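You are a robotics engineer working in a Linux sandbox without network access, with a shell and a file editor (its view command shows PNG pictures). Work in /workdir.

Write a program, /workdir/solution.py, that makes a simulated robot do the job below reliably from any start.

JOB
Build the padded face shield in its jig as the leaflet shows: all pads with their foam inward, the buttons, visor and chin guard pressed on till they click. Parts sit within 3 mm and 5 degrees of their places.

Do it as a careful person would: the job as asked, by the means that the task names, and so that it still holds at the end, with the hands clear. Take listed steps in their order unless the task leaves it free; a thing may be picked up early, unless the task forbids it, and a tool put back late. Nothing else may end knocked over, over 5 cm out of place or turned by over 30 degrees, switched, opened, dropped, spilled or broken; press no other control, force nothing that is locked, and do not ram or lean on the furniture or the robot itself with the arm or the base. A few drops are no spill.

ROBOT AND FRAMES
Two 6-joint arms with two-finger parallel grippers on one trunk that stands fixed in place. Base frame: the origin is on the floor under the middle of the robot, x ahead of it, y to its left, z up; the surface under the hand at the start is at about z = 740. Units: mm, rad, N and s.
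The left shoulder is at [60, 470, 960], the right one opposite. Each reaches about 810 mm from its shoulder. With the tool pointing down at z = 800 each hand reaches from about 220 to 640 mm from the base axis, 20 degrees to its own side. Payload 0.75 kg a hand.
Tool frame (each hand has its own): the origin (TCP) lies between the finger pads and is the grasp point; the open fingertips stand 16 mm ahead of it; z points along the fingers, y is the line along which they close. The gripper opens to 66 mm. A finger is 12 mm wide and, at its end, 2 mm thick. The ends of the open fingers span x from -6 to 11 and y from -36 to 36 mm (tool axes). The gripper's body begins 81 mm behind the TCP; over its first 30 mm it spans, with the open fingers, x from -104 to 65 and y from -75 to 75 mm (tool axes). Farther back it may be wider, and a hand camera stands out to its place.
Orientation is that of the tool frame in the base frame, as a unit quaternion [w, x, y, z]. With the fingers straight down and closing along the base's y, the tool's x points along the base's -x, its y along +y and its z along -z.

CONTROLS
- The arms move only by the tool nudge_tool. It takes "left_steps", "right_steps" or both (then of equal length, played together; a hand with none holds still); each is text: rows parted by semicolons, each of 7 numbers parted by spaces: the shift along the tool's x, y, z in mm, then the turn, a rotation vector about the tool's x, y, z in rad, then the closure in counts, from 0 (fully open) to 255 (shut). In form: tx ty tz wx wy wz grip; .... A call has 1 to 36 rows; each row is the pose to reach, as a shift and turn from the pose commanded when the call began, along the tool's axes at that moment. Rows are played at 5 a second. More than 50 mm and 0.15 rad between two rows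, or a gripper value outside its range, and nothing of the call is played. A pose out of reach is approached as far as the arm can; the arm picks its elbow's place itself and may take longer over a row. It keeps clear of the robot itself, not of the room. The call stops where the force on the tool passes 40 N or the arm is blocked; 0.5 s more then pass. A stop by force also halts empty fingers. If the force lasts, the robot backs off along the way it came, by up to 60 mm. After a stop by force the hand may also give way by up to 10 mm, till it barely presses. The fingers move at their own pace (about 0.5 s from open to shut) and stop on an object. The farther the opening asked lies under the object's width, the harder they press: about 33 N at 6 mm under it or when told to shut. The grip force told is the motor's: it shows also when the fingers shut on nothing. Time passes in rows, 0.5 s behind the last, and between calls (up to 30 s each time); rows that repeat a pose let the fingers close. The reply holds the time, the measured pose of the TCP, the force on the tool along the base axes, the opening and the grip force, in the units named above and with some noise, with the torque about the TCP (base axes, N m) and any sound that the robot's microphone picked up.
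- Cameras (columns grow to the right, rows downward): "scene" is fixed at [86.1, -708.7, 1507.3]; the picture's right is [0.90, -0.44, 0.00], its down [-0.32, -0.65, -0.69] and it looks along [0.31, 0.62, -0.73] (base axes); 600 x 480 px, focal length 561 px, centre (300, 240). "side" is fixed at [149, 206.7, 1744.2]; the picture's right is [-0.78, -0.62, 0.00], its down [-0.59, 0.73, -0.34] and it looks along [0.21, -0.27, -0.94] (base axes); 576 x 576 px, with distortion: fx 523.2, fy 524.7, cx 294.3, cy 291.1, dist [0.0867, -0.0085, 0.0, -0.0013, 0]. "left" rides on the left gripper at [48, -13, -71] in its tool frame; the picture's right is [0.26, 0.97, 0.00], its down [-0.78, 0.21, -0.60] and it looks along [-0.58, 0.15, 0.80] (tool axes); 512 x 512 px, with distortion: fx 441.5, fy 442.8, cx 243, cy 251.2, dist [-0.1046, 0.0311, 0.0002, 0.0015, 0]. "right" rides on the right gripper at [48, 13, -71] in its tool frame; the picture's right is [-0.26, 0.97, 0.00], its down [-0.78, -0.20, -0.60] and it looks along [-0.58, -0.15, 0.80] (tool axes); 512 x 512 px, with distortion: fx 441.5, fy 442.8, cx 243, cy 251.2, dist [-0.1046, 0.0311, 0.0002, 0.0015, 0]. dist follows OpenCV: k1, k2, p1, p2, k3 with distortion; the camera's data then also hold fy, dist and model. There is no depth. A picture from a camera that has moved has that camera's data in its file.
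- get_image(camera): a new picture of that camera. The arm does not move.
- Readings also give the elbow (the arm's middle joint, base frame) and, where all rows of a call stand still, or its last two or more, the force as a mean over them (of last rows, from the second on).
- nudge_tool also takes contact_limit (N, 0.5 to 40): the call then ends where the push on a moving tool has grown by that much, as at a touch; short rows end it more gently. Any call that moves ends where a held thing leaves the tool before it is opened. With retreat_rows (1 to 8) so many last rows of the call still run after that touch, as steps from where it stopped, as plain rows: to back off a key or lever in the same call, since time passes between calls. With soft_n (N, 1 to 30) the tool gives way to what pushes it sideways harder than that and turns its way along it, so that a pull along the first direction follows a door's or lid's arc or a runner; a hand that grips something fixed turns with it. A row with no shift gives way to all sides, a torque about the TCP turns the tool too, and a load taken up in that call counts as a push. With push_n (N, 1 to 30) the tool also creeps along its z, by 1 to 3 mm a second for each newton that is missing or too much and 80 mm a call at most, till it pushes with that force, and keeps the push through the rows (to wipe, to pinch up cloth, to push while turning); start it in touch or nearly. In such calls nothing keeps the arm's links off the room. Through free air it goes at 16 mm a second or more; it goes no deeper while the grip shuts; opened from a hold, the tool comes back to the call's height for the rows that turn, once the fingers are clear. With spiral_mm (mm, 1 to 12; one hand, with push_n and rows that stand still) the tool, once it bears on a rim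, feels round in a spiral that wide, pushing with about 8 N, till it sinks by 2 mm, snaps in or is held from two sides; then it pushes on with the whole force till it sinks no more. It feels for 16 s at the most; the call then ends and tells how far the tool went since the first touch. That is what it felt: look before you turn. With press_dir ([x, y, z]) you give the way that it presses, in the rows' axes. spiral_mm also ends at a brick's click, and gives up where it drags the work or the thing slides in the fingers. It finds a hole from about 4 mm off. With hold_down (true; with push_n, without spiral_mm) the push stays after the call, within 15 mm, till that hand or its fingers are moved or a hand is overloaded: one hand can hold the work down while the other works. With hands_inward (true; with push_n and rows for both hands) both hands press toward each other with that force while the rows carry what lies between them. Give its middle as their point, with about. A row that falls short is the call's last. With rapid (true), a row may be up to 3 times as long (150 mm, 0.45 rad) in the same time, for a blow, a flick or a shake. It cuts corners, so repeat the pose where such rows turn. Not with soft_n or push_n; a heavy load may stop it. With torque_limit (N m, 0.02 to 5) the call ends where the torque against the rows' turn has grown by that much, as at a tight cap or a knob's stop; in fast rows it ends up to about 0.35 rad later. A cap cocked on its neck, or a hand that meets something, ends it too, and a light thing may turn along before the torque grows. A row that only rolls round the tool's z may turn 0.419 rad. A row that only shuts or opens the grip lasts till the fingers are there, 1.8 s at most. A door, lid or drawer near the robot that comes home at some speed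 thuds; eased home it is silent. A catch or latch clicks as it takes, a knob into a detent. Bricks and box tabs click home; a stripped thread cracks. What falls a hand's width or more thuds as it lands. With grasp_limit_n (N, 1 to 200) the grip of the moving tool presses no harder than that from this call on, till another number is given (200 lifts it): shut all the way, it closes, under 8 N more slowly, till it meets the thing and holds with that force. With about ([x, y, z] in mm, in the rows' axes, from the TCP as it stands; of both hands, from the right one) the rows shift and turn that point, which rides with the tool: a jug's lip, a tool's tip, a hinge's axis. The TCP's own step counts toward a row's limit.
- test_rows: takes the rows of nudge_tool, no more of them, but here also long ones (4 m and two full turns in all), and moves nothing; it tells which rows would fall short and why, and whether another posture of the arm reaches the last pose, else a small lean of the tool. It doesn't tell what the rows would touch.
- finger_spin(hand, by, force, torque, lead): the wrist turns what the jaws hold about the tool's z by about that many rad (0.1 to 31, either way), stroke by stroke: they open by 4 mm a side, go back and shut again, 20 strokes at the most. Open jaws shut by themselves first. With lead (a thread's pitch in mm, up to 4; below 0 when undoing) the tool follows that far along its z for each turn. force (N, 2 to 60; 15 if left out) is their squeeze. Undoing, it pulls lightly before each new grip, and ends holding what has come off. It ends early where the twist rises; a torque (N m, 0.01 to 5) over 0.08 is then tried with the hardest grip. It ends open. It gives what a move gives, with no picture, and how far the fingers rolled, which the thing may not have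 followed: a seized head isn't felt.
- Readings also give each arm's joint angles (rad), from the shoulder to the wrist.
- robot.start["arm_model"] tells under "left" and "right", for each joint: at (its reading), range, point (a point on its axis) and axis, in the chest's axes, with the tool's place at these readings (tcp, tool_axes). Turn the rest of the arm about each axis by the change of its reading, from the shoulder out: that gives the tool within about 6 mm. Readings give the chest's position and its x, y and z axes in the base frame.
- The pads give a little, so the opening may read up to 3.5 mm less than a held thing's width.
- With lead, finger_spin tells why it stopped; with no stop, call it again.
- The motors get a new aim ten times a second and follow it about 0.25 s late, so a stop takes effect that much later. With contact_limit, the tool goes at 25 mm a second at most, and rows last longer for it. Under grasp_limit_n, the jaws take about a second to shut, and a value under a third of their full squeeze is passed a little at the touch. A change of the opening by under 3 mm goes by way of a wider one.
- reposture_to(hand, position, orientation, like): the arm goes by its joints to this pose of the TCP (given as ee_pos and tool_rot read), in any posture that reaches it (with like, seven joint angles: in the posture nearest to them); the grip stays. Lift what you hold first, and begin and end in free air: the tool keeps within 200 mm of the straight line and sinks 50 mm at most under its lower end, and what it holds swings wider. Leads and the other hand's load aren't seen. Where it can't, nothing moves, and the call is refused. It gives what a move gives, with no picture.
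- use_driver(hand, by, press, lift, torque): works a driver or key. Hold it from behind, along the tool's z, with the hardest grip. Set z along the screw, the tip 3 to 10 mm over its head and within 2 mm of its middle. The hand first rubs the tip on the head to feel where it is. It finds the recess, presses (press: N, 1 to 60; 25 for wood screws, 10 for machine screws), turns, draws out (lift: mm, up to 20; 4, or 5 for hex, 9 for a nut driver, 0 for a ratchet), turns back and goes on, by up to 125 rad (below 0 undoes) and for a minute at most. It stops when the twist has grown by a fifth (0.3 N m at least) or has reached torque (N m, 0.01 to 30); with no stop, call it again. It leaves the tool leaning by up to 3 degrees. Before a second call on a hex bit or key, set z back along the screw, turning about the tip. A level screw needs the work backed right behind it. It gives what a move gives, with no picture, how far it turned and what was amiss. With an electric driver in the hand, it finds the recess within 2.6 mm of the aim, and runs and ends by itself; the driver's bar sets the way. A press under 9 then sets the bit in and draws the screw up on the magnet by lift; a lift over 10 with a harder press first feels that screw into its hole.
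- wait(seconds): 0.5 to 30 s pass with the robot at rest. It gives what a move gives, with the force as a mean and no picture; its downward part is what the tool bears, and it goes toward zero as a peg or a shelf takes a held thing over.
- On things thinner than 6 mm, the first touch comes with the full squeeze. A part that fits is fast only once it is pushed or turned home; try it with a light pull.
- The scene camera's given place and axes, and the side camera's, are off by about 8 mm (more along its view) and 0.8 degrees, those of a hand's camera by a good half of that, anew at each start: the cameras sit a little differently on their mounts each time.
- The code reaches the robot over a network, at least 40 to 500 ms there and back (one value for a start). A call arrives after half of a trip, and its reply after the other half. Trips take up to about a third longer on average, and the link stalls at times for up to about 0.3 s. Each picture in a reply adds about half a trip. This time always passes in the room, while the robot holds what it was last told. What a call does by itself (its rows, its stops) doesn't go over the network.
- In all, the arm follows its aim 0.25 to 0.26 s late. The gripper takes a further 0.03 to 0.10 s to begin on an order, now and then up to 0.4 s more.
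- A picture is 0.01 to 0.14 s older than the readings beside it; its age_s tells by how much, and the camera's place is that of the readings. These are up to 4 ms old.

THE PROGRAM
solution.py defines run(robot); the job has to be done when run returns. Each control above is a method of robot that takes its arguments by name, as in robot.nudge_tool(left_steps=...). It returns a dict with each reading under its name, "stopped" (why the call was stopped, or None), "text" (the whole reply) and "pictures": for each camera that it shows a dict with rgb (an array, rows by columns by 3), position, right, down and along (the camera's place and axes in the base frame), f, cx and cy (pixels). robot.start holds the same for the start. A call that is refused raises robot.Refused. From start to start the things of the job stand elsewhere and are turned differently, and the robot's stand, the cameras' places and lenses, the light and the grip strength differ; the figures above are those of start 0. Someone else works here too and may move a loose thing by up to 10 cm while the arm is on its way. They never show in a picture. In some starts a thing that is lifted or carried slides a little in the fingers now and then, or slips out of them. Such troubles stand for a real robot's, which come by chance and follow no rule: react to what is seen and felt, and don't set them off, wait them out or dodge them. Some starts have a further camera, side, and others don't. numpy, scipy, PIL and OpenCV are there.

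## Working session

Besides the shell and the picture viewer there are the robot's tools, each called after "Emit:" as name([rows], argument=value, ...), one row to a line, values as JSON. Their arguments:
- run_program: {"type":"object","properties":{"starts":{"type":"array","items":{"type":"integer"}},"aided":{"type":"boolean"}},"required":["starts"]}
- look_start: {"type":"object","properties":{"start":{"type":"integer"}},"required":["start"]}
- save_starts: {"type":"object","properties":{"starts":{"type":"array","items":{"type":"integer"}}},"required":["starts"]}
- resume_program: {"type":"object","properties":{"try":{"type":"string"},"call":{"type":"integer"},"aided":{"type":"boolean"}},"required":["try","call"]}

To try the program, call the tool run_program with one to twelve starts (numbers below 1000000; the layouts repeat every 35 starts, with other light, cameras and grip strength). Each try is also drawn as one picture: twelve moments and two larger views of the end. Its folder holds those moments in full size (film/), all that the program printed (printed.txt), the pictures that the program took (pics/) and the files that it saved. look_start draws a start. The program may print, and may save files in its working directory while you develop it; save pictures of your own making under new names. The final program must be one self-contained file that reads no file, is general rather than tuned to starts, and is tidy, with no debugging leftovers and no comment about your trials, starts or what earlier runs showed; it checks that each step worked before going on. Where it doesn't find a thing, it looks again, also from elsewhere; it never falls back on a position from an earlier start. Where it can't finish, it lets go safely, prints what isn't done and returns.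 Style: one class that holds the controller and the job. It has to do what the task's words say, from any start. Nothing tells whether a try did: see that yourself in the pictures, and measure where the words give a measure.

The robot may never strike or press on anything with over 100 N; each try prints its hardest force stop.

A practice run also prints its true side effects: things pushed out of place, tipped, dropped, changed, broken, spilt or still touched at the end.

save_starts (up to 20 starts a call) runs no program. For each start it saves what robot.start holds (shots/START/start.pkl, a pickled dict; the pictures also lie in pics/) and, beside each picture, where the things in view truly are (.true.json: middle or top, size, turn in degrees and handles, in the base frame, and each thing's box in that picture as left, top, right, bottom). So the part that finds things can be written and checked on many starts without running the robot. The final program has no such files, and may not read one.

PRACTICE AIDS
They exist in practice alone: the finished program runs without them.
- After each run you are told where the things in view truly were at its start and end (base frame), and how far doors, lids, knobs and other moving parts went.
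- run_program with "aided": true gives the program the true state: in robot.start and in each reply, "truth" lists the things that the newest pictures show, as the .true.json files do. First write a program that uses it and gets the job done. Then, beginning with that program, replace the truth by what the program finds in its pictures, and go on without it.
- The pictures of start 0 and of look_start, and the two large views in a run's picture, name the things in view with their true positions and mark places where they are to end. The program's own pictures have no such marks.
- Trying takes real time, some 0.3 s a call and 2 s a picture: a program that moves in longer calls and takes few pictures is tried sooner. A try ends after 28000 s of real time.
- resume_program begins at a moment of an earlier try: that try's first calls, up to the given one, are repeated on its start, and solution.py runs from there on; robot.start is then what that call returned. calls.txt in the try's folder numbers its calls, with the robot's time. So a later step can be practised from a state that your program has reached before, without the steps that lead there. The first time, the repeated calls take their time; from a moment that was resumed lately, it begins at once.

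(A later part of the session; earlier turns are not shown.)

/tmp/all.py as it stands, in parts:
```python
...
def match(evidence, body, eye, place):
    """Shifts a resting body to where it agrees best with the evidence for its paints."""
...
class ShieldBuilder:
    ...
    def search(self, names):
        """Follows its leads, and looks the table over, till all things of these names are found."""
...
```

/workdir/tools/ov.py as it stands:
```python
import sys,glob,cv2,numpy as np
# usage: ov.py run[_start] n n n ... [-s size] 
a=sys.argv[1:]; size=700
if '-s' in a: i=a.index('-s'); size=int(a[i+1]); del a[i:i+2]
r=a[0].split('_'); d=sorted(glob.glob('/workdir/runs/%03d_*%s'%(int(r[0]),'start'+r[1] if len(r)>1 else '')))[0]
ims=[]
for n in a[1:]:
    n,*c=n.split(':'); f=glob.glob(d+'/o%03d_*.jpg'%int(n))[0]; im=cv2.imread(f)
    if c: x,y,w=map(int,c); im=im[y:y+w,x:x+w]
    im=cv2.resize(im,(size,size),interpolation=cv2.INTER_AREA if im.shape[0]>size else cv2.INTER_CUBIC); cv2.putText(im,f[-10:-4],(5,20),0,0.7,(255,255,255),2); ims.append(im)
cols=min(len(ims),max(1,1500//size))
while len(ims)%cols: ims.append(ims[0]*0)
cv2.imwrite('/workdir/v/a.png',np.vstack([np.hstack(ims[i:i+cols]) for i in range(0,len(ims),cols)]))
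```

```bash
cd /workdir && grep -v '^     [a-z ]* \(ok\|BAD\)' runs/036_start1/trace.txt | awk '/#590 DROP/{f=1} /#899 DROP/{f=0} f' | grep -v "settle\| pic " | cut -c1-140 | awk '{k=$1$2} !(k=="push0" && p=="push0" && n++%3) {print} {p=k}' | head -150
```

```text
   #590 DROP wide pad from (339.3 -363.1 754.6 | 2.4 0.3 yaw 177.9) {'centre': [344.0, -366.0, 749.0], 'size': [36.0, 18.0, 18.0], 'yaw': -2
Setback: dropped on purpose.
   #590 forget wide pad [ 340.64 -370.12]
   #594 new wide pad (339.4 -364.0 740.0 | 0.0 -0.0 yaw 178.0)
   #597 ===== wide pad right cost 3.6 w 18.0 lean 28 cant 0 skew -0 [ 339. -367.]
   #611 picked [-0.3  0.   1.3] gap 17.2
      push 0   #612 (-365.2 -200.0 16.2 | 2.2 -0.1 yaw 133.9) doubt 1.11 sdz 1.2 F [ 8.3  2.3 -7.2] gap 17.2
      lineup   #613 (-366.9 -200.2 16.9 | 2.4 -0.2 yaw 134.0) doubt 0.73 sdz 0.9 F [ 8.3  2.3 -7.2] gap 17.2
   #621 refind wide pad left False 
      hover    #625 (-1.8 -2.3 27.3 | -0.5 -1.3 yaw -0.2) doubt 0.46 sdz 0.5 F [ 5.6  6.  -4.7] gap 17.2
      push 0   #626 (1.7 -1.3 17.4 | -0.2 -2.3 yaw -0.1) doubt 0.53 sdz 0.6 F [-3.6 -3.5 12. ] gap 17.2
      push 0   #627 (1.8 -1.3 17.5 | -0.2 -2.3 yaw -0.1) doubt 0.53 sdz 0.6 F [-8.3 -9.7 11.2] gap 17.2
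      push 0   #632 (0.3 -0.9 14.2 | -0.1 -1.8 yaw 0.4) doubt 0.35 sdz 0.4 F [ -8.6 -10.1  11.2] gap 17.2
      push 0   #635 (0.4 -0.9 14.4 | 0.1 -1.9 yaw -0.2) doubt 0.40 sdz 0.4 F [2.8 3.9 2.6] gap 17.2
      gate     #635 (0.4 -0.9 14.4 | 0.1 -1.9 yaw -0.2) doubt 0.40 sdz 0.4 F [2.8 3.9 2.6] gap 17.2
      push 0   #636 (0.7 -0.9 14.2 | -0.0 -2.0 yaw 0.3) doubt 0.43 sdz 0.5 F [ 1.2  2.1 10. ] gap 17.2
      push 3   #637 (0.8 -0.8 14.0 | 0.2 -1.9 yaw 0.2) doubt 0.44 sdz 0.5 F [-6.4 -7.9 11.7] gap 17.2
      stuck    #637 (0.8 -0.8 14.0 | 0.2 -1.9 yaw 0.2) doubt 0.44 sdz 0.5 F [-6.4 -7.9 11.7] gap 17.2
      push 0   #638 (-1.8 -1.8 14.4 | -0.0 -1.3 yaw 0.3) doubt 0.87 sdz 0.5 F [10.5 12.3 -7.5] gap 17.2
      lineup   #638 (-1.8 -1.8 14.4 | -0.0 -1.3 yaw 0.3) doubt 0.87 sdz 0.5 F [10.5 12.3 -7.5] gap 17.2
   #645 refind wide pad left False 
   #647 refind wide pad left False 
   #649 refind wide pad left False 
   #651 refind wide pad left False 
      hover    #654 (2.2 5.0 31.1 | -0.1 -0.8 yaw 1.3) doubt 0.45 sdz 0.7 F [ 1.8  1.6 -1.3] gap 17.2
      push 0   #655 (-3.1 0.9 6.6 | -0.9 0.4 yaw -0.1) doubt 0.58 sdz 0.8 F [1.9 1.7 3.5] gap 17.2
      push 0   #660 (-2.0 0.1 6.1 | -0.8 1.0 yaw -0.1) doubt 0.29 sdz 0.4 F [ 9.7 12.3 -8. ] gap 17.2
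      push 0   #663 (-2.2 -0.2 6.9 | -0.6 1.1 yaw -0.1) doubt 0.39 sdz 0.5 F [ 3.   4.9 -6.4] gap 17.2
      gate     #664 (-1.7 -0.1 7.4 | -0.7 0.9 yaw -0.1) doubt 0.40 sdz 0.5 F [ 8.3 11.2 -3.9] gap 17.2
      push 0   #665 (-2.0 -0.0 1.3 | -1.0 0.4 yaw -0.4) doubt 0.47 sdz 0.6 F [-1.1 -0.2  5. ] gap 17.2
      gate     #665 (-2.0 -0.0 1.3 | -1.0 0.4 yaw -0.4) doubt 0.47 sdz 0.6 F [-1.1 -0.2  5. ] gap 17.2
      gate     #665 (-2.0 -0.0 1.3 | -1.0 0.4 yaw -0.4) doubt 0.47 sdz 0.6 F [-1.1 -0.2  5. ] gap 17.2
      push 0   #666 (0.9 1.7 -0.2 | -0.3 -0.6 yaw 0.4) doubt 0.53 sdz 0.6 F [-2.4 -0.3 10.2] gap 17.2
      push 3   #668 (-0.2 1.4 -0.1 | -0.0 -0.0 yaw 0.5) doubt 0.58 sdz 0.6 F [-0.3  1.8  4.8] gap 17.2
      push 3   #669 (1.0 1.4 0.0 | -0.4 -0.6 yaw 0.1) doubt 0.61 sdz 0.7 F [-0.9  0.  12.5] gap 17.2
      push 3   #670 (-0.3 1.4 0.2 | -0.8 -0.4 yaw 0.1) doubt 0.62 sdz 0.7 F [ 8.6 11.9  2.1] gap 17.2
      push 3   #671 (-0.9 1.5 0.2 | -0.3 -0.2 yaw 0.6) doubt 0.64 sdz 0.7 F [0.5 1.6 5.2] gap 17.2
      pressed  #671 (-0.9 1.5 0.2 | -0.3 -0.2 yaw 0.6) doubt 0.64 sdz 0.7 F [0.5 1.6 5.2] gap 17.2
      push 1   #672 (-0.9 1.4 0.5 | -0.6 -0.2 yaw 0.6) doubt 0.65 sdz 0.7 F [-0.1 -0.8  3.1] gap 17.2
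   #676 refind wide pad left False 
   #678 refind wide pad right False 
   #680 refind wide pad right False 
      end5     #682 (-2.4 -2.3 3.2 | -0.2 -0.3 yaw -2.6) doubt 0.61 sdz 0.5
Setback: the wide pad is not home.
   #688 ===== wide pad right cost 4.0 w 18.0 lean 14 cant 10 skew 0 [461.  17.]
   #702 picked [ 0.2  0.  -1.6] gap 17.3
      gate     #702 (-4.4 -3.4 1.2 | -0.1 10.2 yaw -0.4) doubt 0.94 sdz 0.9 F [7.6 7.9 1.2] gap 17.3
      push 0   #703 (2.3 -2.6 1.4 | -0.1 -0.4 yaw -0.4) doubt 1.09 sdz 1.1 F [11.9 14.1 -0.8] gap 17.3
      push 3   #704 (-0.7 -2.6 1.6 | 0.1 0.5 yaw 0.2) doubt 1.09 sdz 1.1 F [-4.9 -5.1  5.9] gap 17.3
      push 3   #705 (0.0 -2.3 1.6 | 0.4 0.4 yaw 0.0) doubt 1.09 sdz 1.1 F [-1.6 -2.2  4.8] gap 17.3
      push 3   #706 (-2.0 -2.7 1.6 | 0.1 1.0 yaw 0.1) doubt 1.09 sdz 1.1 F [ 1.1 -1.5  5.6] gap 17.3
      push 3   #707 (2.7 -1.4 0.9 | 0.5 -0.7 yaw 0.1) doubt 1.10 sdz 1.1 F [ 1.4  1.2 13. ] gap 17.3
      push 3   #708 (-1.8 -2.8 1.6 | -0.0 0.5 yaw -0.1) doubt 1.10 sdz 1.1 F [10.9 12.7  3.5] gap 17.3
      push 3   #709 (6.4 -2.0 0.0 | -0.3 0.2 yaw 0.1) doubt 1.10 sdz 1.1 F [ -9.7 -12.4  13.4] gap 17.3
      push 3   #710 (3.1 -2.2 0.7 | 0.1 1.3 yaw -0.0) doubt 1.10 sdz 1.1 F [6.6 6.9 6.3] gap 17.3
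      pressed  #710 (3.1 -2.2 0.7 | 0.1 1.3 yaw -0.0) doubt 1.10 sdz 1.1 F [6.6 6.9 6.3] gap 17.3
      push 1   #711 (2.7 -2.3 0.6 | 0.1 1.5 yaw 0.1) doubt 1.10 sdz 1.1 F [ 8.1 11.   6.4] gap 17.3
   #714 refind wide pad right False 
   #715 refind wide pad left None 
   #717 refind wide pad right False 
   #719 refind wide pad right False 
      end5     #722 (0.3 0.0 2.5 | -0.3 1.6 yaw 1.5) doubt 0.69 sdz 1.4
Setback: the wide pad is not home.
   #728 ===== wide pad right cost 3.7 w 18.0 lean 14 cant 0 skew 0 [464.  20.]
   #744 picked [ 1.3  0.  -1.5] gap 17.3
      gate     #744 (2.1 -1.6 1.9 | 0.3 -9.1 yaw 1.2) doubt 0.95 sdz 0.9 F [0.1 0.4 1. ] gap 17.3
      push 0   #745 (4.5 -1.7 1.7 | -1.0 -1.0 yaw -0.3) doubt 1.05 sdz 1.1 F [-10.  -12.5  10.6] gap 17.2
      push 3   #746 (0.3 -1.7 2.0 | -1.1 0.4 yaw -0.3) doubt 1.05 sdz 1.1 F [-11.2 -14.4   5.5] gap 17.2
      push 3   #747 (1.3 -1.3 2.1 | -1.0 0.2 yaw -0.4) doubt 1.05 sdz 1.1 F [-6.2 -7.7  5.4] gap 17.2
      push 3   #748 (-1.1 -1.7 1.9 | -0.9 0.9 yaw -0.3) doubt 1.05 sdz 1.1 F [ 9.2 11.1  4. ] gap 17.2
      push 3   #749 (5.1 -0.8 1.6 | -0.7 -0.4 yaw -0.2) doubt 1.05 sdz 1.1 F [-4.  -5.5 11.9] gap 17.2
      push 3   #750 (-4.5 -2.0 1.9 | -0.3 -0.3 yaw -0.0) doubt 1.06 sdz 1.1 F [10.  13.6  0.6] gap 17.2
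      push 3   #751 (5.6 -0.5 1.4 | -0.5 0.0 yaw -0.1) doubt 1.06 sdz 1.1 F [-10.7 -13.8  14.1] gap 17.2
      push 3   #752 (-5.0 -2.0 1.8 | 0.0 0.3 yaw -0.2) doubt 1.06 sdz 1.1 F [15.5 17.8  0.6] gap 17.2
      push 3   #753 (-4.3 -2.4 1.9 | 0.1 -0.0 yaw -0.3) doubt 1.06 sdz 1.1 F [-10.8 -15.1   4.9] gap 17.2
      pressed  #753 (-4.3 -2.4 1.9 | 0.1 -0.0 yaw -0.3) doubt 1.06 sdz 1.1 F [-10.8 -15.1   4.9] gap 17.2
      push 1   #754 (-4.1 -2.5 1.7 | -0.0 -0.2 yaw -0.3) doubt 1.07 sdz 1.1 F [13.4 17.   2.9] gap 17.2
   #757 refind wide pad right False 
   #758 refind wide pad left None 
   #763 refind wide pad right False 
      end5     #765 (-3.6 -3.2 4.1 | 0.3 -0.5 yaw -0.8) doubt 0.55 sdz 0.6
Setback: the wide pad is not home.
   #772 ===== wide pad right cost 3.9 w 18.0 lean 14 cant 10 skew 0 [462.  15.]
   #789 picked [ 1.1 -0.   2. ] gap 17.2
      push 0   #790 (-2.1 -5.6 29.1 | -0.2 10.7 yaw -1.5) doubt 0.97 sdz 0.9 F [15.3 18.8 -5.4] gap 17.2
      lineup   #791 (-2.4 -5.4 28.7 | -0.8 10.0 yaw -1.5) doubt 0.63 sdz 0.6 F [15.3 18.8 -5.4] gap 17.2
      hover    #811 (6.6 2.1 30.2 | -0.0 -1.7 yaw 1.4) doubt 0.44 sdz 0.4 F [ 1.4  3.2 -1.6] gap 17.2
Setback: the wide pad cannot be lined up.
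      push 0   #812 (5.2 0.7 42.2 | -0.3 -0.8 yaw 1.3) doubt 0.54 sdz 0.5 F [ 4.1  4.4 -8.5] gap 17.2
      push 0   #818 (-105.8 -30.3 13.8 | 7.0 -9.1 yaw 143.5) doubt 0.66 sdz 0.7 F [0.  1.6 4.6] gap 17.2
      gate     #820 (-104.8 -31.4 14.2 | 7.0 -8.6 yaw 143.6) doubt 0.67 sdz 0.7 F [14.3 15.8 -6.3] gap 17.2
      push 0   #821 (-106.7 -31.8 6.8 | 7.0 -8.8 yaw 143.8) doubt 0.69 sdz 0.7 F [-4.7 -4.8  6.1] gap 17.2
      push 0   #822 (-105.7 -31.6 6.2 | 6.9 -8.6 yaw 143.2) doubt 0.70 sdz 0.7 F [-7.4 -7.  15.7] gap 17.2
      push 3   #823 (-104.9 -31.6 6.0 | 6.8 -8.4 yaw 143.1) doubt 0.70 sdz 0.7 F [-9.4 -9.7 17.8] gap 17.2
      push 1   #824 (-104.8 -31.6 6.2 | 6.9 -8.3 yaw 143.3) doubt 0.70 sdz 0.7 F [1.1 2.5 5.3] gap 17.2
   #828 ===== wide pad right cost 3.0 w 18.0 lean 21 cant 5 skew 0 [400. -72.]
   #845 picked [-0.1  0.   2.6] gap 17.2
      push 0   #846 (-107.9 -36.5 23.3 | 4.3 -4.5 yaw 143.9) doubt 0.98 sdz 0.9 F [ 2.3  2.4 -7.1] gap 17.2
      lineup   #847 (-107.1 -37.6 23.3 | 3.3 -6.1 yaw 145.3) doubt 0.60 sdz 0.6 F [ 2.3  2.4 -7.1] gap 17.2
      hover    #853 (1.2 1.6 22.0 | -1.0 0.2 yaw 1.3) doubt 0.43 sdz 0.7 F [ 3.2  4.1 -5.5] gap 17.2
      push 0   #854 (-1.6 -1.4 5.7 | -1.3 0.7 yaw -0.2) doubt 0.52 sdz 0.8 F [ 0.  -0.7  4.3] gap 17.2
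      push 0   #859 (-0.2 -2.1 7.6 | -1.5 0.5 yaw -0.4) doubt 0.38 sdz 0.5 F [10.1 13.  -5.6] gap 17.2
      push 0   #862 (-0.9 -1.3 8.2 | -1.3 0.7 yaw -0.5) doubt 0.42 sdz 0.6 F [ 7.9 10.4 -4.1] gap 17.2
      gate     #863 (-0.8 -1.4 8.4 | -1.3 0.7 yaw -0.5) doubt 0.42 sdz 0.6 F [ 7.1 10.2 -3.7] gap 17.2
      push 0   #864 (-1.5 -1.1 2.8 | -1.2 0.7 yaw -0.5) doubt 0.45 sdz 0.6 F [-7.9 -9.9  9.4] gap 17.2
      gate     #864 (-1.5 -1.1 2.8 | -1.2 0.7 yaw -0.5) doubt 0.45 sdz 0.6 F [-7.9 -9.9  9.4] gap 17.2
      gate     #864 (-1.5 -1.1 2.8 | -1.2 0.7 yaw -0.5) doubt 0.45 sdz 0.6 F [-7.9 -9.9  9.4] gap 17.2
      push 0   #865 (-0.5 -1.0 -0.5 | -1.1 0.6 yaw -0.5) doubt 0.47 sdz 0.6 F [ -9.1 -11.1  12.2] gap 17.2
      push 3   #867 (0.1 -0.7 -0.3 | -0.2 0.6 yaw -0.2) doubt 0.54 sdz 0.6 F [1.2 0.6 6.9] gap 17.2
      push 3   #868 (0.3 -0.7 -0.3 | -0.2 0.6 yaw -0.1) doubt 0.54 sdz 0.6 F [-1.9 -1.6  7.3] gap 17.2
      push 3   #869 (-0.8 -0.8 -0.6 | -0.1 1.0 yaw 0.0) doubt 0.55 sdz 0.6 F [8.6 9.7 4.3] gap 17.2
      push 3   #870 (-1.4 -1.0 -0.6 | 0.0 1.2 yaw -0.2) doubt 0.56 sdz 0.7 F [4.5 5.6 6.6] gap 17.2
      pressed  #870 (-1.4 -1.0 -0.6 | 0.0 1.2 yaw -0.2) doubt 0.56 sdz 0.7 F [4.5 5.6 6.6] gap 17.2
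      push 1   #871 (-1.1 -1.0 -0.5 | -0.1 1.0 yaw -0.4) doubt 0.57 sdz 0.7 F [5.1 5.4 4.7] gap 17.2
   #874 refind wide pad right False 
      end3     #877 (-0.8 -0.0 1.1 | -0.2 2.2 yaw 0.0) doubt 0.29 sdz 0.5
   #881 ===== wide pad left cost 2.7 w 18.0 lean 21 cant 0 skew 0 [596.  93.]
   #895 picked [-3.9  0.  -3.6] gap 17.3
      push 0   #896 (-57.6 275.3 6.7 | 1.5 0.3 yaw -106.8) doubt 1.03 sdz 1.0 F [ 15.  -11.2  -6.1] gap 17.3
```

```bash
cd /workdir && grep -E "pic o" runs/036_start1/trace.txt | awk '{n=substr($3,2)+0} n>=590 && n<=683' | cut -c1-90; grep -E "^     frame" runs/036_start1/trace.txt | wc -l;  awk '/#590 DROP/{f=1} /#688 ===/{f=0} f' runs/036_start1/trace.txt | grep -E "pic o|^     frame|^     jig" | cut -c1-110 | head -70
```

```text
 pic o143_r #594 (353.7 -400.0 1138.2 | 4.9 -25.1 yaw -14.6) gap 65.6
 pic o144_r #597 (404.6 -474.1 911.5 | 28.2 -48.4 yaw -169.7) gap 65.6
 pic o145_r #599 (346.5 -370.6 797.7 | -0.9 -28.2 yaw 177.0) gap 39.8
 pic o146_r #610 (346.6 -371.5 757.8 | -1.0 -28.2 yaw 177.5) gap 39.8
 pic o147_r #613 (345.5 -377.7 785.1 | -2.5 -28.7 yaw 176.8) gap 17.2
 pic o148_r #618 (454.9 18.6 787.7 | 0.1 -26.9 yaw 44.0) gap 17.2
 pic o149_l #621 (493.4 78.6 917.3 | -12.0 -50.9 yaw -144.4) gap 66.0
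 pic o150_l #625 (403.1 111.1 893.0 | 33.0 -13.3 yaw 59.6) gap 66.0
 pic o151_r #629 (455.4 23.2 784.3 | -0.5 -30.2 yaw 43.7) gap 17.2
 pic o152_l #630 (402.5 111.7 891.6 | 33.0 -13.3 yaw 59.6) gap 66.0
 pic o153_r #640 (452.6 17.6 789.1 | -0.3 -27.3 yaw 44.0) gap 17.2
 pic o154_l #645 (513.3 60.7 922.9 | 9.5 -44.7 yaw -93.5) gap 66.0
 pic o155_l #647 (503.5 103.3 977.3 | -0.4 -51.6 yaw -101.6) gap 66.0
 pic o156_l #649 (421.2 102.1 980.2 | -29.3 -32.0 yaw -150.8) gap 66.0
 pic o157_l #651 (496.3 99.0 980.0 | 14.6 -33.3 yaw -33.4) gap 66.0
 pic o158_l #654 (467.0 92.7 928.9 | -29.5 -31.9 yaw 179.2) gap 66.0
 pic o159_r #658 (453.8 18.7 775.9 | -0.2 -27.8 yaw 42.4) gap 17.2
 pic o160_l #659 (467.0 92.2 927.9 | -29.5 -31.7 yaw 179.1) gap 66.0
 pic o161_r #675 (450.3 16.0 795.8 | -0.2 -27.2 yaw 42.3) gap 27.2
 pic o162_l #676 (468.0 92.8 927.6 | -29.5 -31.9 yaw 179.1) gap 66.0
 pic o163_r #678 (400.9 44.5 892.0 | 23.4 -42.1 yaw 31.5) gap 27.2
 pic o164_r #680 (386.3 52.9 944.6 | 29.7 -31.0 yaw 61.1) gap 27.2
 pic o165_l #682 (462.9 51.5 820.3 | -22.4 -43.1 yaw -150.9) gap 66.0
262
 pic o143_r #594 (353.7 -400.0 1138.2 | 4.9 -25.1 yaw -14.6) gap 65.6
 pic o144_r #597 (404.6 -474.1 911.5 | 28.2 -48.4 yaw -169.7) gap 65.6
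     jig ok  share 0.94 n 73 surprise 0.4 [-0.9  0.3  0.9] [0.1 0.  0.1]
 pic o145_r #599 (346.5 -370.6 797.7 | -0.9 -28.2 yaw 177.0) gap 39.8
 pic o146_r #610 (346.6 -371.5 757.8 | -1.0 -28.2 yaw 177.5) gap 39.8
 pic o147_r #613 (345.5 -377.7 785.1 | -2.5 -28.7 yaw 176.8) gap 17.2
 pic o148_r #618 (454.9 18.6 787.7 | 0.1 -26.9 yaw 44.0) gap 17.2
     frame ok  share 0.88 n 74 surprise 1.4 [-0.4 -0.3 -0.2] [0.2 0.1 0.1]
     jig ok  share 0.96 n 67 surprise 0.8 [ 0.1 -0.2 -0. ] [-0.1 -0.   0.1]
 pic o149_l #621 (493.4 78.6 917.3 | -12.0 -50.9 yaw -144.4) gap 66.0
     frame ok  share 0.83 n 204 surprise 0.2 [-0.1 -0.1  0. ] [ 0.1  0.  -0. ]
     jig ok  share 1.00 n 177 surprise 2.0 [ 0.2 -0.1 -0.1] [ 0.1 -0.   0.1]
 pic o150_l #625 (403.1 111.1 893.0 | 33.0 -13.3 yaw 59.6) gap 66.0
     frame ok  share 0.93 n 282 surprise 1.4 [ 0.2 -0.2  0.1] [ 0.2  0.1 -0.1]
     jig ok  share 0.91 n 42 surprise 2.1 [-0.2 -0.  -0.1] [-0.   0.1 -0. ]
 pic o151_r #629 (455.4 23.2 784.3 | -0.5 -30.2 yaw 43.7) gap 17.2
     frame BAD share 0.78 n 80 surprise 42.8 [0.9 0.8 0. ] [ 0.  -0.1  0.8]
     jig ok  share 0.88 n 50 surprise 2.2 [ 0.6 -0.  -0. ] [-0.  -0.1  0. ]
 pic o152_l #630 (402.5 111.7 891.6 | 33.0 -13.3 yaw 59.6) gap 66.0
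     frame BAD share 0.94 n 253 surprise 47.2 [ 0.4  0.8 -0.2] [0.  0.2 0.6]
     jig ok  share 0.91 n 43 surprise 1.4 [ 0.2 -0.1 -0.2] [ 0.  -0.1  0.1]
 pic o153_r #640 (452.6 17.6 789.1 | -0.3 -27.3 yaw 44.0) gap 17.2
     frame BAD share 0.72 n 69 surprise 74.5 [ 2.5 -3.   2.2] [-0.1 -0.4 -2.3]
     jig ok  share 0.96 n 68 surprise 0.7 [-0.3 -0.2  0.2] [-0.1  0.1  0. ]
 pic o154_l #645 (513.3 60.7 922.9 | 9.5 -44.7 yaw -93.5) gap 66.0
     frame BAD share 0.73 n 198 surprise 64.5 [ 2.5 -3.3  2.8] [-0.3 -0.1 -2.5]
     jig ok  share 0.87 n 157 surprise 1.2 [-0.2 -0.4 -0.1] [0.1 0.  0.1]
 pic o155_l #647 (503.5 103.3 977.3 | -0.4 -51.6 yaw -101.6) gap 66.0
     frame BAD share 0.73 n 217 surprise 66.4 [ 2.9 -3.   2.6] [-0.6 -0.1 -2.7]
     jig ok  share 0.89 n 250 surprise 0.7 [-0.   0.1  0.2] [0.1 0.  0. ]
 pic o156_l #649 (421.2 102.1 980.2 | -29.3 -32.0 yaw -150.8) gap 66.0
     frame BAD share 0.66 n 160 surprise 54.6 [ 4.  -3.   1.3] [-0.5 -0.5 -2.7]
     jig ok  share 0.94 n 246 surprise 0.9 [-0.2  0.4  0.1] [ 0.1 -0.1  0.1]
 pic o157_l #651 (496.3 99.0 980.0 | 14.6 -33.3 yaw -33.4) gap 66.0
     frame BAD share 0.72 n 206 surprise 61.2 [ 3.1 -3.2  2.6] [-0.5 -0.2 -2.6]
     jig ok  share 0.89 n 269 surprise 0.6 [ 0.2 -0.1  0.3] [ 0.1 -0.   0.1]
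 pic o158_l #654 (467.0 92.7 928.9 | -29.5 -31.9 yaw 179.2) gap 66.0
     frame ok  share 0.62 n 122 surprise 36.6 [ 2.8 -3.2  2.4] [-0.6 -0.3 -1.5]
     jig BAD share 0.99 n 152 surprise 46.0 [-0.9  1.  -1.5] [0.3 0.2 0.4]
 pic o159_r #658 (453.8 18.7 775.9 | -0.2 -27.8 yaw 42.4) gap 17.2
     frame ok  share 0.90 n 79 surprise 31.0 [-0.2  0.2  2.4] [-0.1 -0.1 -0.8]
     jig ok  share 0.79 n 37 surprise 15.4 [-0.1  0.2 -0.2] [0.3 0.1 0.4]
 pic o160_l #659 (467.0 92.2 927.9 | -29.5 -31.7 yaw 179.1) gap 66.0
     frame ok  share 0.68 n 115 surprise 4.6 [-0.3 -0.2  0.3] [-0.1  0.  -0.2]
     jig ok  share 0.97 n 150 surprise 17.7 [ 0.5  0.2 -1. ] [ 0.1 -0.2  0. ]
 pic o161_r #675 (450.3 16.0 795.8 | -0.2 -27.2 yaw 42.3) gap 27.2
     frame BAD share 0.77 n 87 surprise 77.2 [ 3.7 -2.   1. ] [ 0.  -0.  -3.1]
     jig ok  share 0.89 n 81 surprise 5.0 [-0.4  0.8 -0.6] [0.1 0.1 0.2]
 pic o162_l #676 (468.0 92.8 927.6 | -29.5 -31.9 yaw 179.1) gap 66.0
     frame BAD share 0.58 n 138 surprise 47.5 [ 3.3 -0.2  0.2] [ 0.  -0.3 -1.5]
     jig ok  share 0.86 n 134 surprise 2.8 [ 0.1  0.3 -0.3] [ 0.1 -0.   0.1]
 pic o163_r #678 (400.9 44.5 892.0 | 23.4 -42.1 yaw 31.5) gap 27.2
     frame BAD share 0.35 n 115 surprise 60.1 [ 3.7 -0.7 -0.4] [-0.2 -1.  -2.7]
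     jig ok  share 0.75 n 147 surprise 0.5 [-0.2  0.5 -0.1] [0.  0.  0.1]
 pic o164_r #680 (386.3 52.9 944.6 | 29.7 -31.0 yaw 61.1) gap 27.2
     frame BAD share 0.83 n 348 surprise 136.1 [4.1 0.1 3. ] [ 1.9 -0.7 -2.9]
     jig ok  share 0.77 n 190 surprise 0.4 [ 0.2  0.  -0.3] [-0. -0.  0.]
 pic o165_l #682 (462.9 51.5 820.3 | -22.4 -43.1 yaw -150.9) gap 66.0
     frame BAD share 0.65 n 233 surprise 116.3 [4.1 0.1 1.8] [ 1.  -0.8 -3.3]
     jig ok  share 0.86 n 67 surprise 7.0 [-0.2  0.3 -1.2] [ 0.  -0.1 -0. ]
 pic o166_l #688 (471.0 10.1 956.5 | -3.8 -25.7 yaw -75.5) gap 66.0
     jig ok  share 0.87 n 373 surprise 1.0 [-0.1 -0.5  0.3] [-0.  -0.1  0. ]
     frame BAD share 0.79 n 324 surprise 174.7 [3.4 0.5 2.9] [ 1.3 -0.1 -2.4]
```

```bash
cd /workdir && rm -f v/a.png; python3 tools/ov.py 36_1 147 148 150 151 152 153 -s 500
```

```text
(no output)
```

View /workdir/v/a.png

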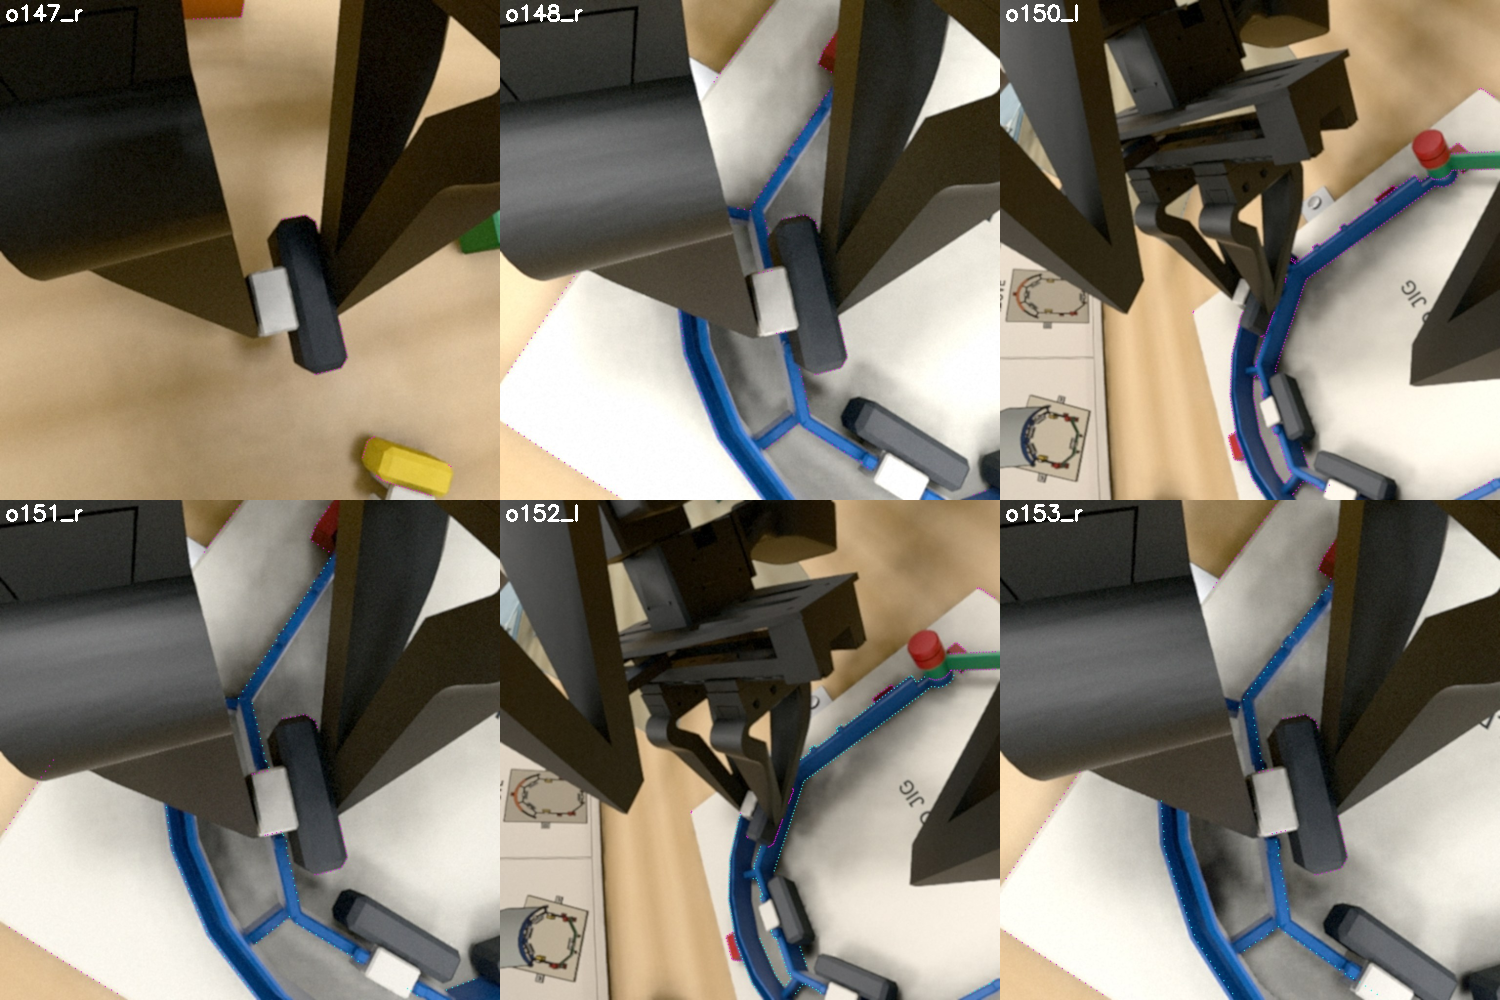

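```bash
cd /workdir && awk '/#330 DROP/{f=1} /#441 DROP/{f=0} f' runs/036_start1/trace.txt | grep -v '^     [a-z ]* \(ok\|BAD\)' | grep -v "settle\| pic \|push" | cut -c1-170; echo; awk '/#406 DROP/{f=1} /#518 DROP/{f=0} f' runs/036_start5/trace.txt | grep -v '^     [a-z ]* \(ok\|BAD\)' | grep -v "settle\| pic " | cut -c1-130 | sed -n '7,60p'
```

```text
   #330 DROP button from (294.5 -59.0 769.5 | 0.3 -0.1 yaw 35.3) {'centre': [306.0, -48.0, 749.0], 'size': [17.0, 17.0, 13.0], 'yaw': 144.0, 'tilt': 90, 'foot_top_z': [73
Setback: dropped on purpose.
   #330 forget button [294.94 -57.93]
   #334 new button (300.7 -50.0 740.0 | 0.0 -0.0 yaw -2.2)
   #336 ===== button right cost 1.7 w 17.0 lean 7 cant 0 skew 90 [301. -50.]
   #345 picked [-0.2  0.  -1.3] gap 18.2
      lineup   #347 (-63.2 8.0 4.4 | -0.2 -0.5 yaw 11.1) doubt 0.82 sdz 0.8 F [ 1.7  1.7 -8.1] gap 18.2
   #349 refind button right True (-2.9 -0.1 2.2 | 1.1 20.6 yaw 0.1)
   #351 nudge_tool stopped in row 10 (right hand): the held thing left the tool; the commanded pose is now the measured one ['stopped in row 10 (right hand): the held thi
      hover    #351 (-0.5 1.4 28.5 | 0.0 -0.2 yaw 0.1) doubt 1.52 sdz 0.9 F [ 1.6  2.1 -0.4] gap 0.0
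Setback: the left arm was stopped: stopped in row 10 (right hand): the held thing left the tool; the commanded pose is now the measured one.
   #353 forget button [339.8    5.01]
   #378 new button (261.2 -181.4 740.0 | 0.0 -0.0 yaw -9.2)
   #381 ===== button right cost 2.3 w 17.0 lean 7 cant 0 skew 150 [ 261. -182.]
   #395 picked [-0.4  0.  -1. ] gap 16.0
      lineup   #397 (-168.1 -122.0 -2.5 | 0.8 2.7 yaw 107.2) doubt 0.41 sdz 0.8 F [-0.7 -0.8 -8.2] gap 16.0
      hover    #406 (0.4 -1.9 26.2 | -0.2 0.8 yaw -0.1) doubt 0.50 sdz 0.6 F [ 3.7  6.6 -3.1] gap 16.0
      gate     #416 (-1.0 -0.2 6.6 | -0.4 0.1 yaw 0.2) doubt 0.37 sdz 0.5 F [ 0.9  1.6 -3.2] gap 16.0
   #417 nudge_tool None ['heard: snap']
      pressed  #417 (0.4 0.7 0.6 | -0.3 -0.1 yaw -0.2) doubt 0.41 sdz 0.5 F [ 0.8 -0.6  5.7] gap 16.0
   #425 ===== wide pad left cost 1.8 w 18.0 lean 7 cant 0 skew 0 [231. 136.]
   #437 picked [-0.5  0.   0.2] gap 17.2

      push 0   #421 (-462.3 137.3 19.2 | 0.5 -0.8 yaw -137.4) doubt 1.34 sdz 1.4 F [12.9  0.  -6.5] gap 34.9
      lineup   #422 (-462.3 139.0 20.3 | 0.3 -0.6 yaw -137.5) doubt 1.13 sdz 1.1 F [12.9  0.  -6.5] gap 34.9
      hover    #429 (-1.3 0.2 21.9 | 4.1 -0.5 yaw -0.1) doubt 0.31 sdz 0.3 F [-6.6 -5.6  1.1] gap 34.9
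      push 0   #430 (-0.2 -1.8 15.7 | -0.1 0.0 yaw 0.1) doubt 0.61 sdz 0.6 F [10.5 11.7  0.8] gap 34.9
      push 0   #431 (-0.1 -1.8 15.6 | 0.2 0.2 yaw 0.5) doubt 0.63 sdz 0.6 F [-0.8 -1.3 -0.7] gap 34.9
      push 0   #432 (-0.2 -1.7 15.7 | 0.3 -0.0 yaw 0.3) doubt 0.63 sdz 0.6 F [-0.4 -1.4 -0.9] gap 34.9
      push 0   #435 (0.7 -0.6 14.8 | -0.5 -0.7 yaw 0.4) doubt 0.28 sdz 0.2 F [0.  0.5 4. ] gap 34.9
      push 0   #436 (0.3 -0.2 14.3 | -0.4 -0.6 yaw 0.3) doubt 0.29 sdz 0.2 F [ 5.9  6.8 -3.7] gap 34.9
      push 0   #437 (0.1 -0.1 14.3 | -0.4 -0.6 yaw 0.3) doubt 0.30 sdz 0.2 F [ 6.1  5.8 -4. ] gap 34.9
      push 0   #438 (-0.2 -0.4 14.1 | -0.4 -0.6 yaw 0.2) doubt 0.31 sdz 0.3 F [ 0.5 -0.3 -3.1] gap 34.9
      push 0   #439 (-0.2 -0.4 14.2 | -0.4 -0.6 yaw 0.2) doubt 0.31 sdz 0.3 F [ 0.2 -0.8 -2.1] gap 34.9
      gate     #439 (-0.2 -0.4 14.2 | -0.4 -0.6 yaw 0.2) doubt 0.31 sdz 0.3 F [ 0.2 -0.8 -2.1] gap 34.9
      push 0   #440 (-0.1 -0.4 14.3 | -0.4 -0.6 yaw 0.2) doubt 0.31 sdz 0.3 F [ 0.9 -0.5 -2.2] gap 34.9
      push 3   #441 (-0.4 1.6 8.9 | -0.1 -0.9 yaw 0.0) doubt 0.36 sdz 0.3 F [2.3 1.4 2.9] gap 34.9
      push 0   #442 (1.2 -0.1 7.3 | -0.6 -0.7 yaw 1.1) doubt 0.41 sdz 0.4 F [3.6 3.9 2.2] gap 34.9
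      push 0   #443 (-0.4 0.1 5.2 | -0.2 -1.0 yaw 0.6) doubt 0.43 sdz 0.4 F [ 8.9  8.8 -4.3] gap 34.9
      gate     #443 (-0.4 0.1 5.2 | -0.2 -1.0 yaw 0.6) doubt 0.43 sdz 0.4 F [ 8.9  8.8 -4.3] gap 34.9
      gate     #443 (-0.4 0.1 5.2 | -0.2 -1.0 yaw 0.6) doubt 0.43 sdz 0.4 F [ 8.9  8.8 -4.3] gap 34.9
      push 0   #444 (-0.5 0.2 5.1 | -0.1 -1.1 yaw 0.7) doubt 0.44 sdz 0.4 F [-3.6 -3.7 -2.1] gap 34.9
      push 3   #445 (-0.6 0.7 4.1 | 0.3 -1.3 yaw 0.5) doubt 0.46 sdz 0.4 F [ 1.   0.5 -0.4] gap 34.9
      push 3   #446 (-0.1 0.9 3.6 | 0.4 -1.6 yaw 0.5) doubt 0.47 sdz 0.4 F [2.9 3.5 0.4] gap 34.9
      push 3   #447 (-3.7 0.8 2.1 | 0.3 -0.9 yaw 0.6) doubt 0.49 sdz 0.5 F [ 4.4  4.9 -1.9] gap 34.9
      push 3   #448 (-1.2 -1.6 1.6 | 0.0 0.1 yaw -0.4) doubt 0.58 sdz 0.6 F [-15.  -15.4  11.5] gap 34.9
      push 3   #449 (-2.9 -0.2 1.9 | 0.3 0.5 yaw -0.7) doubt 0.59 sdz 0.6 F [10.7  9.  -0.9] gap 34.9
      push 3   #450 (0.7 -1.5 1.8 | 0.4 -0.5 yaw 0.2) doubt 0.61 sdz 0.6 F [ 8.2 10.1  4.1] gap 34.9
      push 3   #451 (-3.6 0.6 1.8 | 0.6 0.8 yaw -0.2) doubt 0.63 sdz 0.6 F [ 8.9  8.6 -0.3] gap 34.9
      push 3   #452 (-2.0 -0.5 1.7 | 0.6 0.0 yaw -0.2) doubt 0.64 sdz 0.6 F [14.4 13.9 -1. ] gap 34.9
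      pressed  #452 (-2.0 -0.5 1.7 | 0.6 0.0 yaw -0.2) doubt 0.64 sdz 0.6 F [14.4 13.9 -1. ] gap 34.9
      push 1   #453 (-1.7 -0.7 1.9 | 0.4 0.2 yaw 0.3) doubt 0.65 sdz 0.6 F [11.7 10.5 -2.9] gap 34.9
   #456 refind wide pad right True (-2.6 -0.4 0.5 | -5.3 10.7 yaw -0.5)
      end5     #465 (-4.2 -0.8 2.4 | -4.2 10.7 yaw 0.1) doubt 0.14 sdz 0.2
Setback: the wide pad is not home.
   #471 ===== wide pad right cost 6.8 w 36.0 lean 35 cant 0 skew 0 [586. -64.]
   #487 picked [-0.9 -0.  -1. ] gap 35.0
      gate     #487 (-4.5 -0.6 1.6 | -4.1 10.4 yaw 1.6) doubt 0.86 sdz 0.9 F [10.5 11.3 -0.7] gap 35.0
      push 0   #488 (0.1 -0.7 -0.2 | -0.0 -0.1 yaw -0.1) doubt 1.00 sdz 1.0 F [17.4 18.  -4.2] gap 35.0
      push 0   #489 (-0.2 -0.5 -0.3 | 0.1 -0.1 yaw -0.1) doubt 1.00 sdz 1.0 F [-1.3 -1.1 -0.5] gap 35.0
      push 3   #490 (-0.8 -0.1 -0.5 | 0.2 -0.1 yaw -0.1) doubt 1.00 sdz 1.0 F [2.1 1.6 0.5] gap 35.0
      push 3   #491 (0.4 -0.7 -0.8 | 0.3 -0.8 yaw 0.0) doubt 1.01 sdz 1.0 F [3.1 2.7 1.2] gap 35.0
      push 3   #492 (-0.5 0.1 -0.5 | 0.5 -0.4 yaw -0.1) doubt 1.01 sdz 1.0 F [7.5 7.4 0.6] gap 35.0
      push 3   #493 (-0.6 0.2 -0.5 | 0.5 -0.7 yaw -0.2) doubt 1.01 sdz 1.0 F [ 8.8 10.   1.2] gap 35.0
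      pressed  #493 (-0.6 0.2 -0.5 | 0.5 -0.7 yaw -0.2) doubt 1.01 sdz 1.0 F [ 8.8 10.   1.2] gap 35.0
      push 1   #494 (-0.6 0.2 -0.5 | 0.6 -0.7 yaw -0.2) doubt 1.01 sdz 1.0 F [4.8 5.  0.8] gap 35.0
   #498 refind wide pad left None 
      end3     #501 (-0.1 -0.5 0.5 | -3.4 -0.4 yaw -0.2) doubt 0.19 sdz 0.2
   #503 ===== wide pad right cost 6.3 w 36.0 lean 28 cant 0 skew 0 [326. -92.]
   #514 picked [-1.4 -0.  -0.1] gap 34.9
      push 0   #515 (118.4 225.9 19.3 | -0.1 0.4 yaw 162.2) doubt 1.05 sdz 1.0 F [ 7.8  9.1 -6.2] gap 34.9
```

```bash
cd /workdir && cat > /tmp/fb.py <<'E'
import re,glob,sys,collections
C=collections.Counter()
for d in sorted(glob.glob(sys.argv[1])):
    L=open(d+'/trace.txt').read().split('\n'); seated=False; out=[]
    for i,l in enumerate(L):
        if '===== strap' in l: seated=True
        if l.startswith(' pic'): pic=l.split()[1]
        m=re.match(r'     (frame|jig) (ok |BAD) share (\S+) n (\d+) surprise (\S+) (.*)',l)
        if m and seated:
            sur=float(m.group(5))>=40; C[m.group(1),m.group(2),sur]+=1
            if m.group(2)=='BAD' and sur and float(m.group(3))>0.55: out.append('%s %s %s n%s s%.0f'%(pic,m.group(1)[0],m.group(3),m.group(4),float(m.group(5))))
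    if out: print(d[5:],len(out),'; '.join(out[:6]))
print(sorted(C.items()))
E
python3 /tmp/fb.py 'runs/03[136]_start*' | cut -c1-230
```

```text
031_start10 3 o125_r f 0.71 n199 s43; o127_r f 0.75 n242 s42; o128_l j 0.86 n156 s56
031_start15 2 o109_l j 0.84 n83 s76; o111_l j 0.99 n177 s75
031_start17 4 o079_l f 0.81 n353 s75; o080_r j 0.75 n90 s61; o082_l f 0.94 n437 s40; o082_l j 0.82 n98 s52
031_start20 1 o116_r f 0.94 n288 s50
031_start23 2 o078_l f 0.89 n377 s43; o112_r j 0.97 n92 s88
031_start33 9 o079_r f 0.92 n263 s58; o113_r j 0.92 n111 s44; o115_l f 0.81 n335 s79; o116_l f 0.85 n71 s46; o118_l f 0.75 n33 s42; o124_r j 0.86 n115 s48
031_start4 1 o101_l j 0.89 n193 s56
031_start7 3 o083_r f 0.94 n136 s40; o130_l j 0.92 n242 s43; o136_l f 0.78 n143 s42
033_start103 7 o085_r f 0.93 n427 s84; o086_l j 0.83 n124 s70; o141_r f 0.90 n381 s54; o144_r j 0.88 n132 s54; o145_l f 0.95 n459 s55; o155_r f 0.85 n218 s43
033_start117 1 o090_r j 0.96 n106 s48
033_start119 1 o118_r f 0.76 n261 s58
033_start120 3 o085_l f 0.84 n250 s71; o087_l j 0.83 n64 s76; o088_r f 0.81 n210 s40
033_start122 4 o090_l f 0.86 n380 s43; o091_r f 0.78 n150 s54; o133_r j 0.93 n112 s77; o135_r j 0.92 n173 s66
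033_start126 1 o060_r f 1.00 n215 s162
033_start128 2 o110_l j 0.88 n166 s52; o147_r j 0.88 n88 s45
033_start134 1 o155_l f 0.73 n174 s42
036_start1 38 o151_r f 0.78 n80 s43; o152_l f 0.94 n253 s47; o153_r f 0.72 n69 s74; o154_l f 0.73 n198 s64; o155_l f 0.73 n217 s66; o156_l f 0.66 n160 s55
036_start2 4 o141_l j 0.93 n300 s156; o143_l j 0.94 n289 s184; o145_l j 0.96 n284 s124; o147_l j 0.94 n302 s68
036_start8 3 o159_r j 0.95 n86 s40; o161_r j 0.85 n79 s55; o163_r j 0.76 n81 s57
[(('frame', 'BAD', False), 30), (('frame', 'BAD', True), 66), (('frame', 'ok ', False), 2273), (('jig', 'BAD', False), 29), (('jig', 'BAD', True), 33), (('jig', 'ok ', False), 2474)]
```

```bash
cd /workdir && cat > /tmp/en.py <<'E'
import re,glob,sys,collections,numpy as np
R=collections.defaultdict(list)
for d in sorted(glob.glob(sys.argv[1])):
    L=open(d+'/trace.txt').read().split('\n')
    for i,l in enumerate(L):
        m=re.search(r'===== (\w+ ?\w*) (left|right)',l)
        if m: cur=m.group(1)
        m=re.match(r'\s+end(\d)\s+#(\d+) \((\S+) (\S+) (\S+) \| (\S+) (\S+) yaw (\S+)\)',l)
        if m:
            ok=not L[i+1].startswith('Setback: the %s is not home'%cur); v=np.array(list(map(float,m.groups())))
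            R[cur.split()[-1],ok].append(v)
            if 'pad' in cur and ok and (abs(v[6])>4.5 or abs(v[5])>6 or abs(v[2])>1.7): print(d[5:],l.strip())
for k,v in R.items():
    v=np.array(v); print(k,len(v),'views',v[:,0].mean().round(1),'mean',v[:,2:].mean(0).round(1),'sd',v[:,2:].std(0).round(1))
E
python3 /tmp/en.py 'runs/03[136]_start*' | cut -c1-200
```

```text
031_start10 end2     #769 (-1.8 -0.8 0.0 | 0.0 5.1 yaw -4.7) doubt 2.16 sdz 1.8
031_start20 end2     #385 (4.2 -1.6 -1.5 | -5.0 -15.7 yaw 0.9) doubt 0.28 sdz 0.3
031_start33 end2     #308 (-2.0 -0.8 -0.1 | 0.2 -2.0 yaw -2.7) doubt 0.22 sdz 0.2
031_start33 end2     #468 (-0.2 -1.4 0.1 | -7.0 -3.2 yaw 0.5) doubt 0.41 sdz 0.4
031_start7 end2     #365 (-1.8 0.2 -0.7 | -0.5 0.0 yaw -0.5) doubt 0.21 sdz 0.3
033_start103 end3     #488 (2.1 -0.1 1.1 | -2.0 -4.6 yaw -0.9) doubt 0.28 sdz 0.3
033_start103 end2     #743 (-1.8 0.8 -0.6 | 0.5 0.8 yaw -0.3) doubt 0.30 sdz 0.2
033_start117 end3     #391 (-1.9 -0.8 -0.3 | -1.2 -0.3 yaw -0.5) doubt 0.19 sdz 0.2
033_start122 end3     #535 (2.0 -0.3 0.7 | -1.9 -0.5 yaw 2.3) doubt 0.22 sdz 0.2
033_start126 end2     #618 (-0.9 -0.5 -0.8 | -10.2 4.6 yaw 5.0) doubt 2.48 sdz 1.3
033_start128 end2     #576 (-0.1 -2.9 1.0 | -11.2 0.9 yaw -1.1) doubt 0.35 sdz 0.2
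('frame', True) 24 views 2.0 mean [-0.  -0.1 -0.1 -0.1  0.1 -0.2] sd [0.5 0.5 0.4 0.2 0.2 0.2]
('strap', True) 24 views 2.0 mean [ 0.2 -0.3  0.2 -0.2  0.3  0.1] sd [0.5 0.7 0.4 0.4 0.7 0.2]
('pad', True) 137 views 2.4 mean [-0.1 -0.5  0.1 -1.8 -0.1 -0.1] sd [0.9 0.7 0.7 1.9 1.7 1. ]
('strap', False) 1 views 5.0 mean [  2.2  -1.8  21.9   0.  -32.8   0. ] sd [0. 0. 0. 0. 0. 0.]
('pad', False) 8 views 5.0 mean [-3.9 -1.4  2.6 -1.1  5.6 -0.7] sd [3.  1.4 0.8 2.7 6.  1.8]
('visor', False) 2 views 3.0 mean [-0.7 -1.1  1.4 -0.   0.2 -0.2] sd [0.6 0.4 0.  0.2 0.2 0.2]
```

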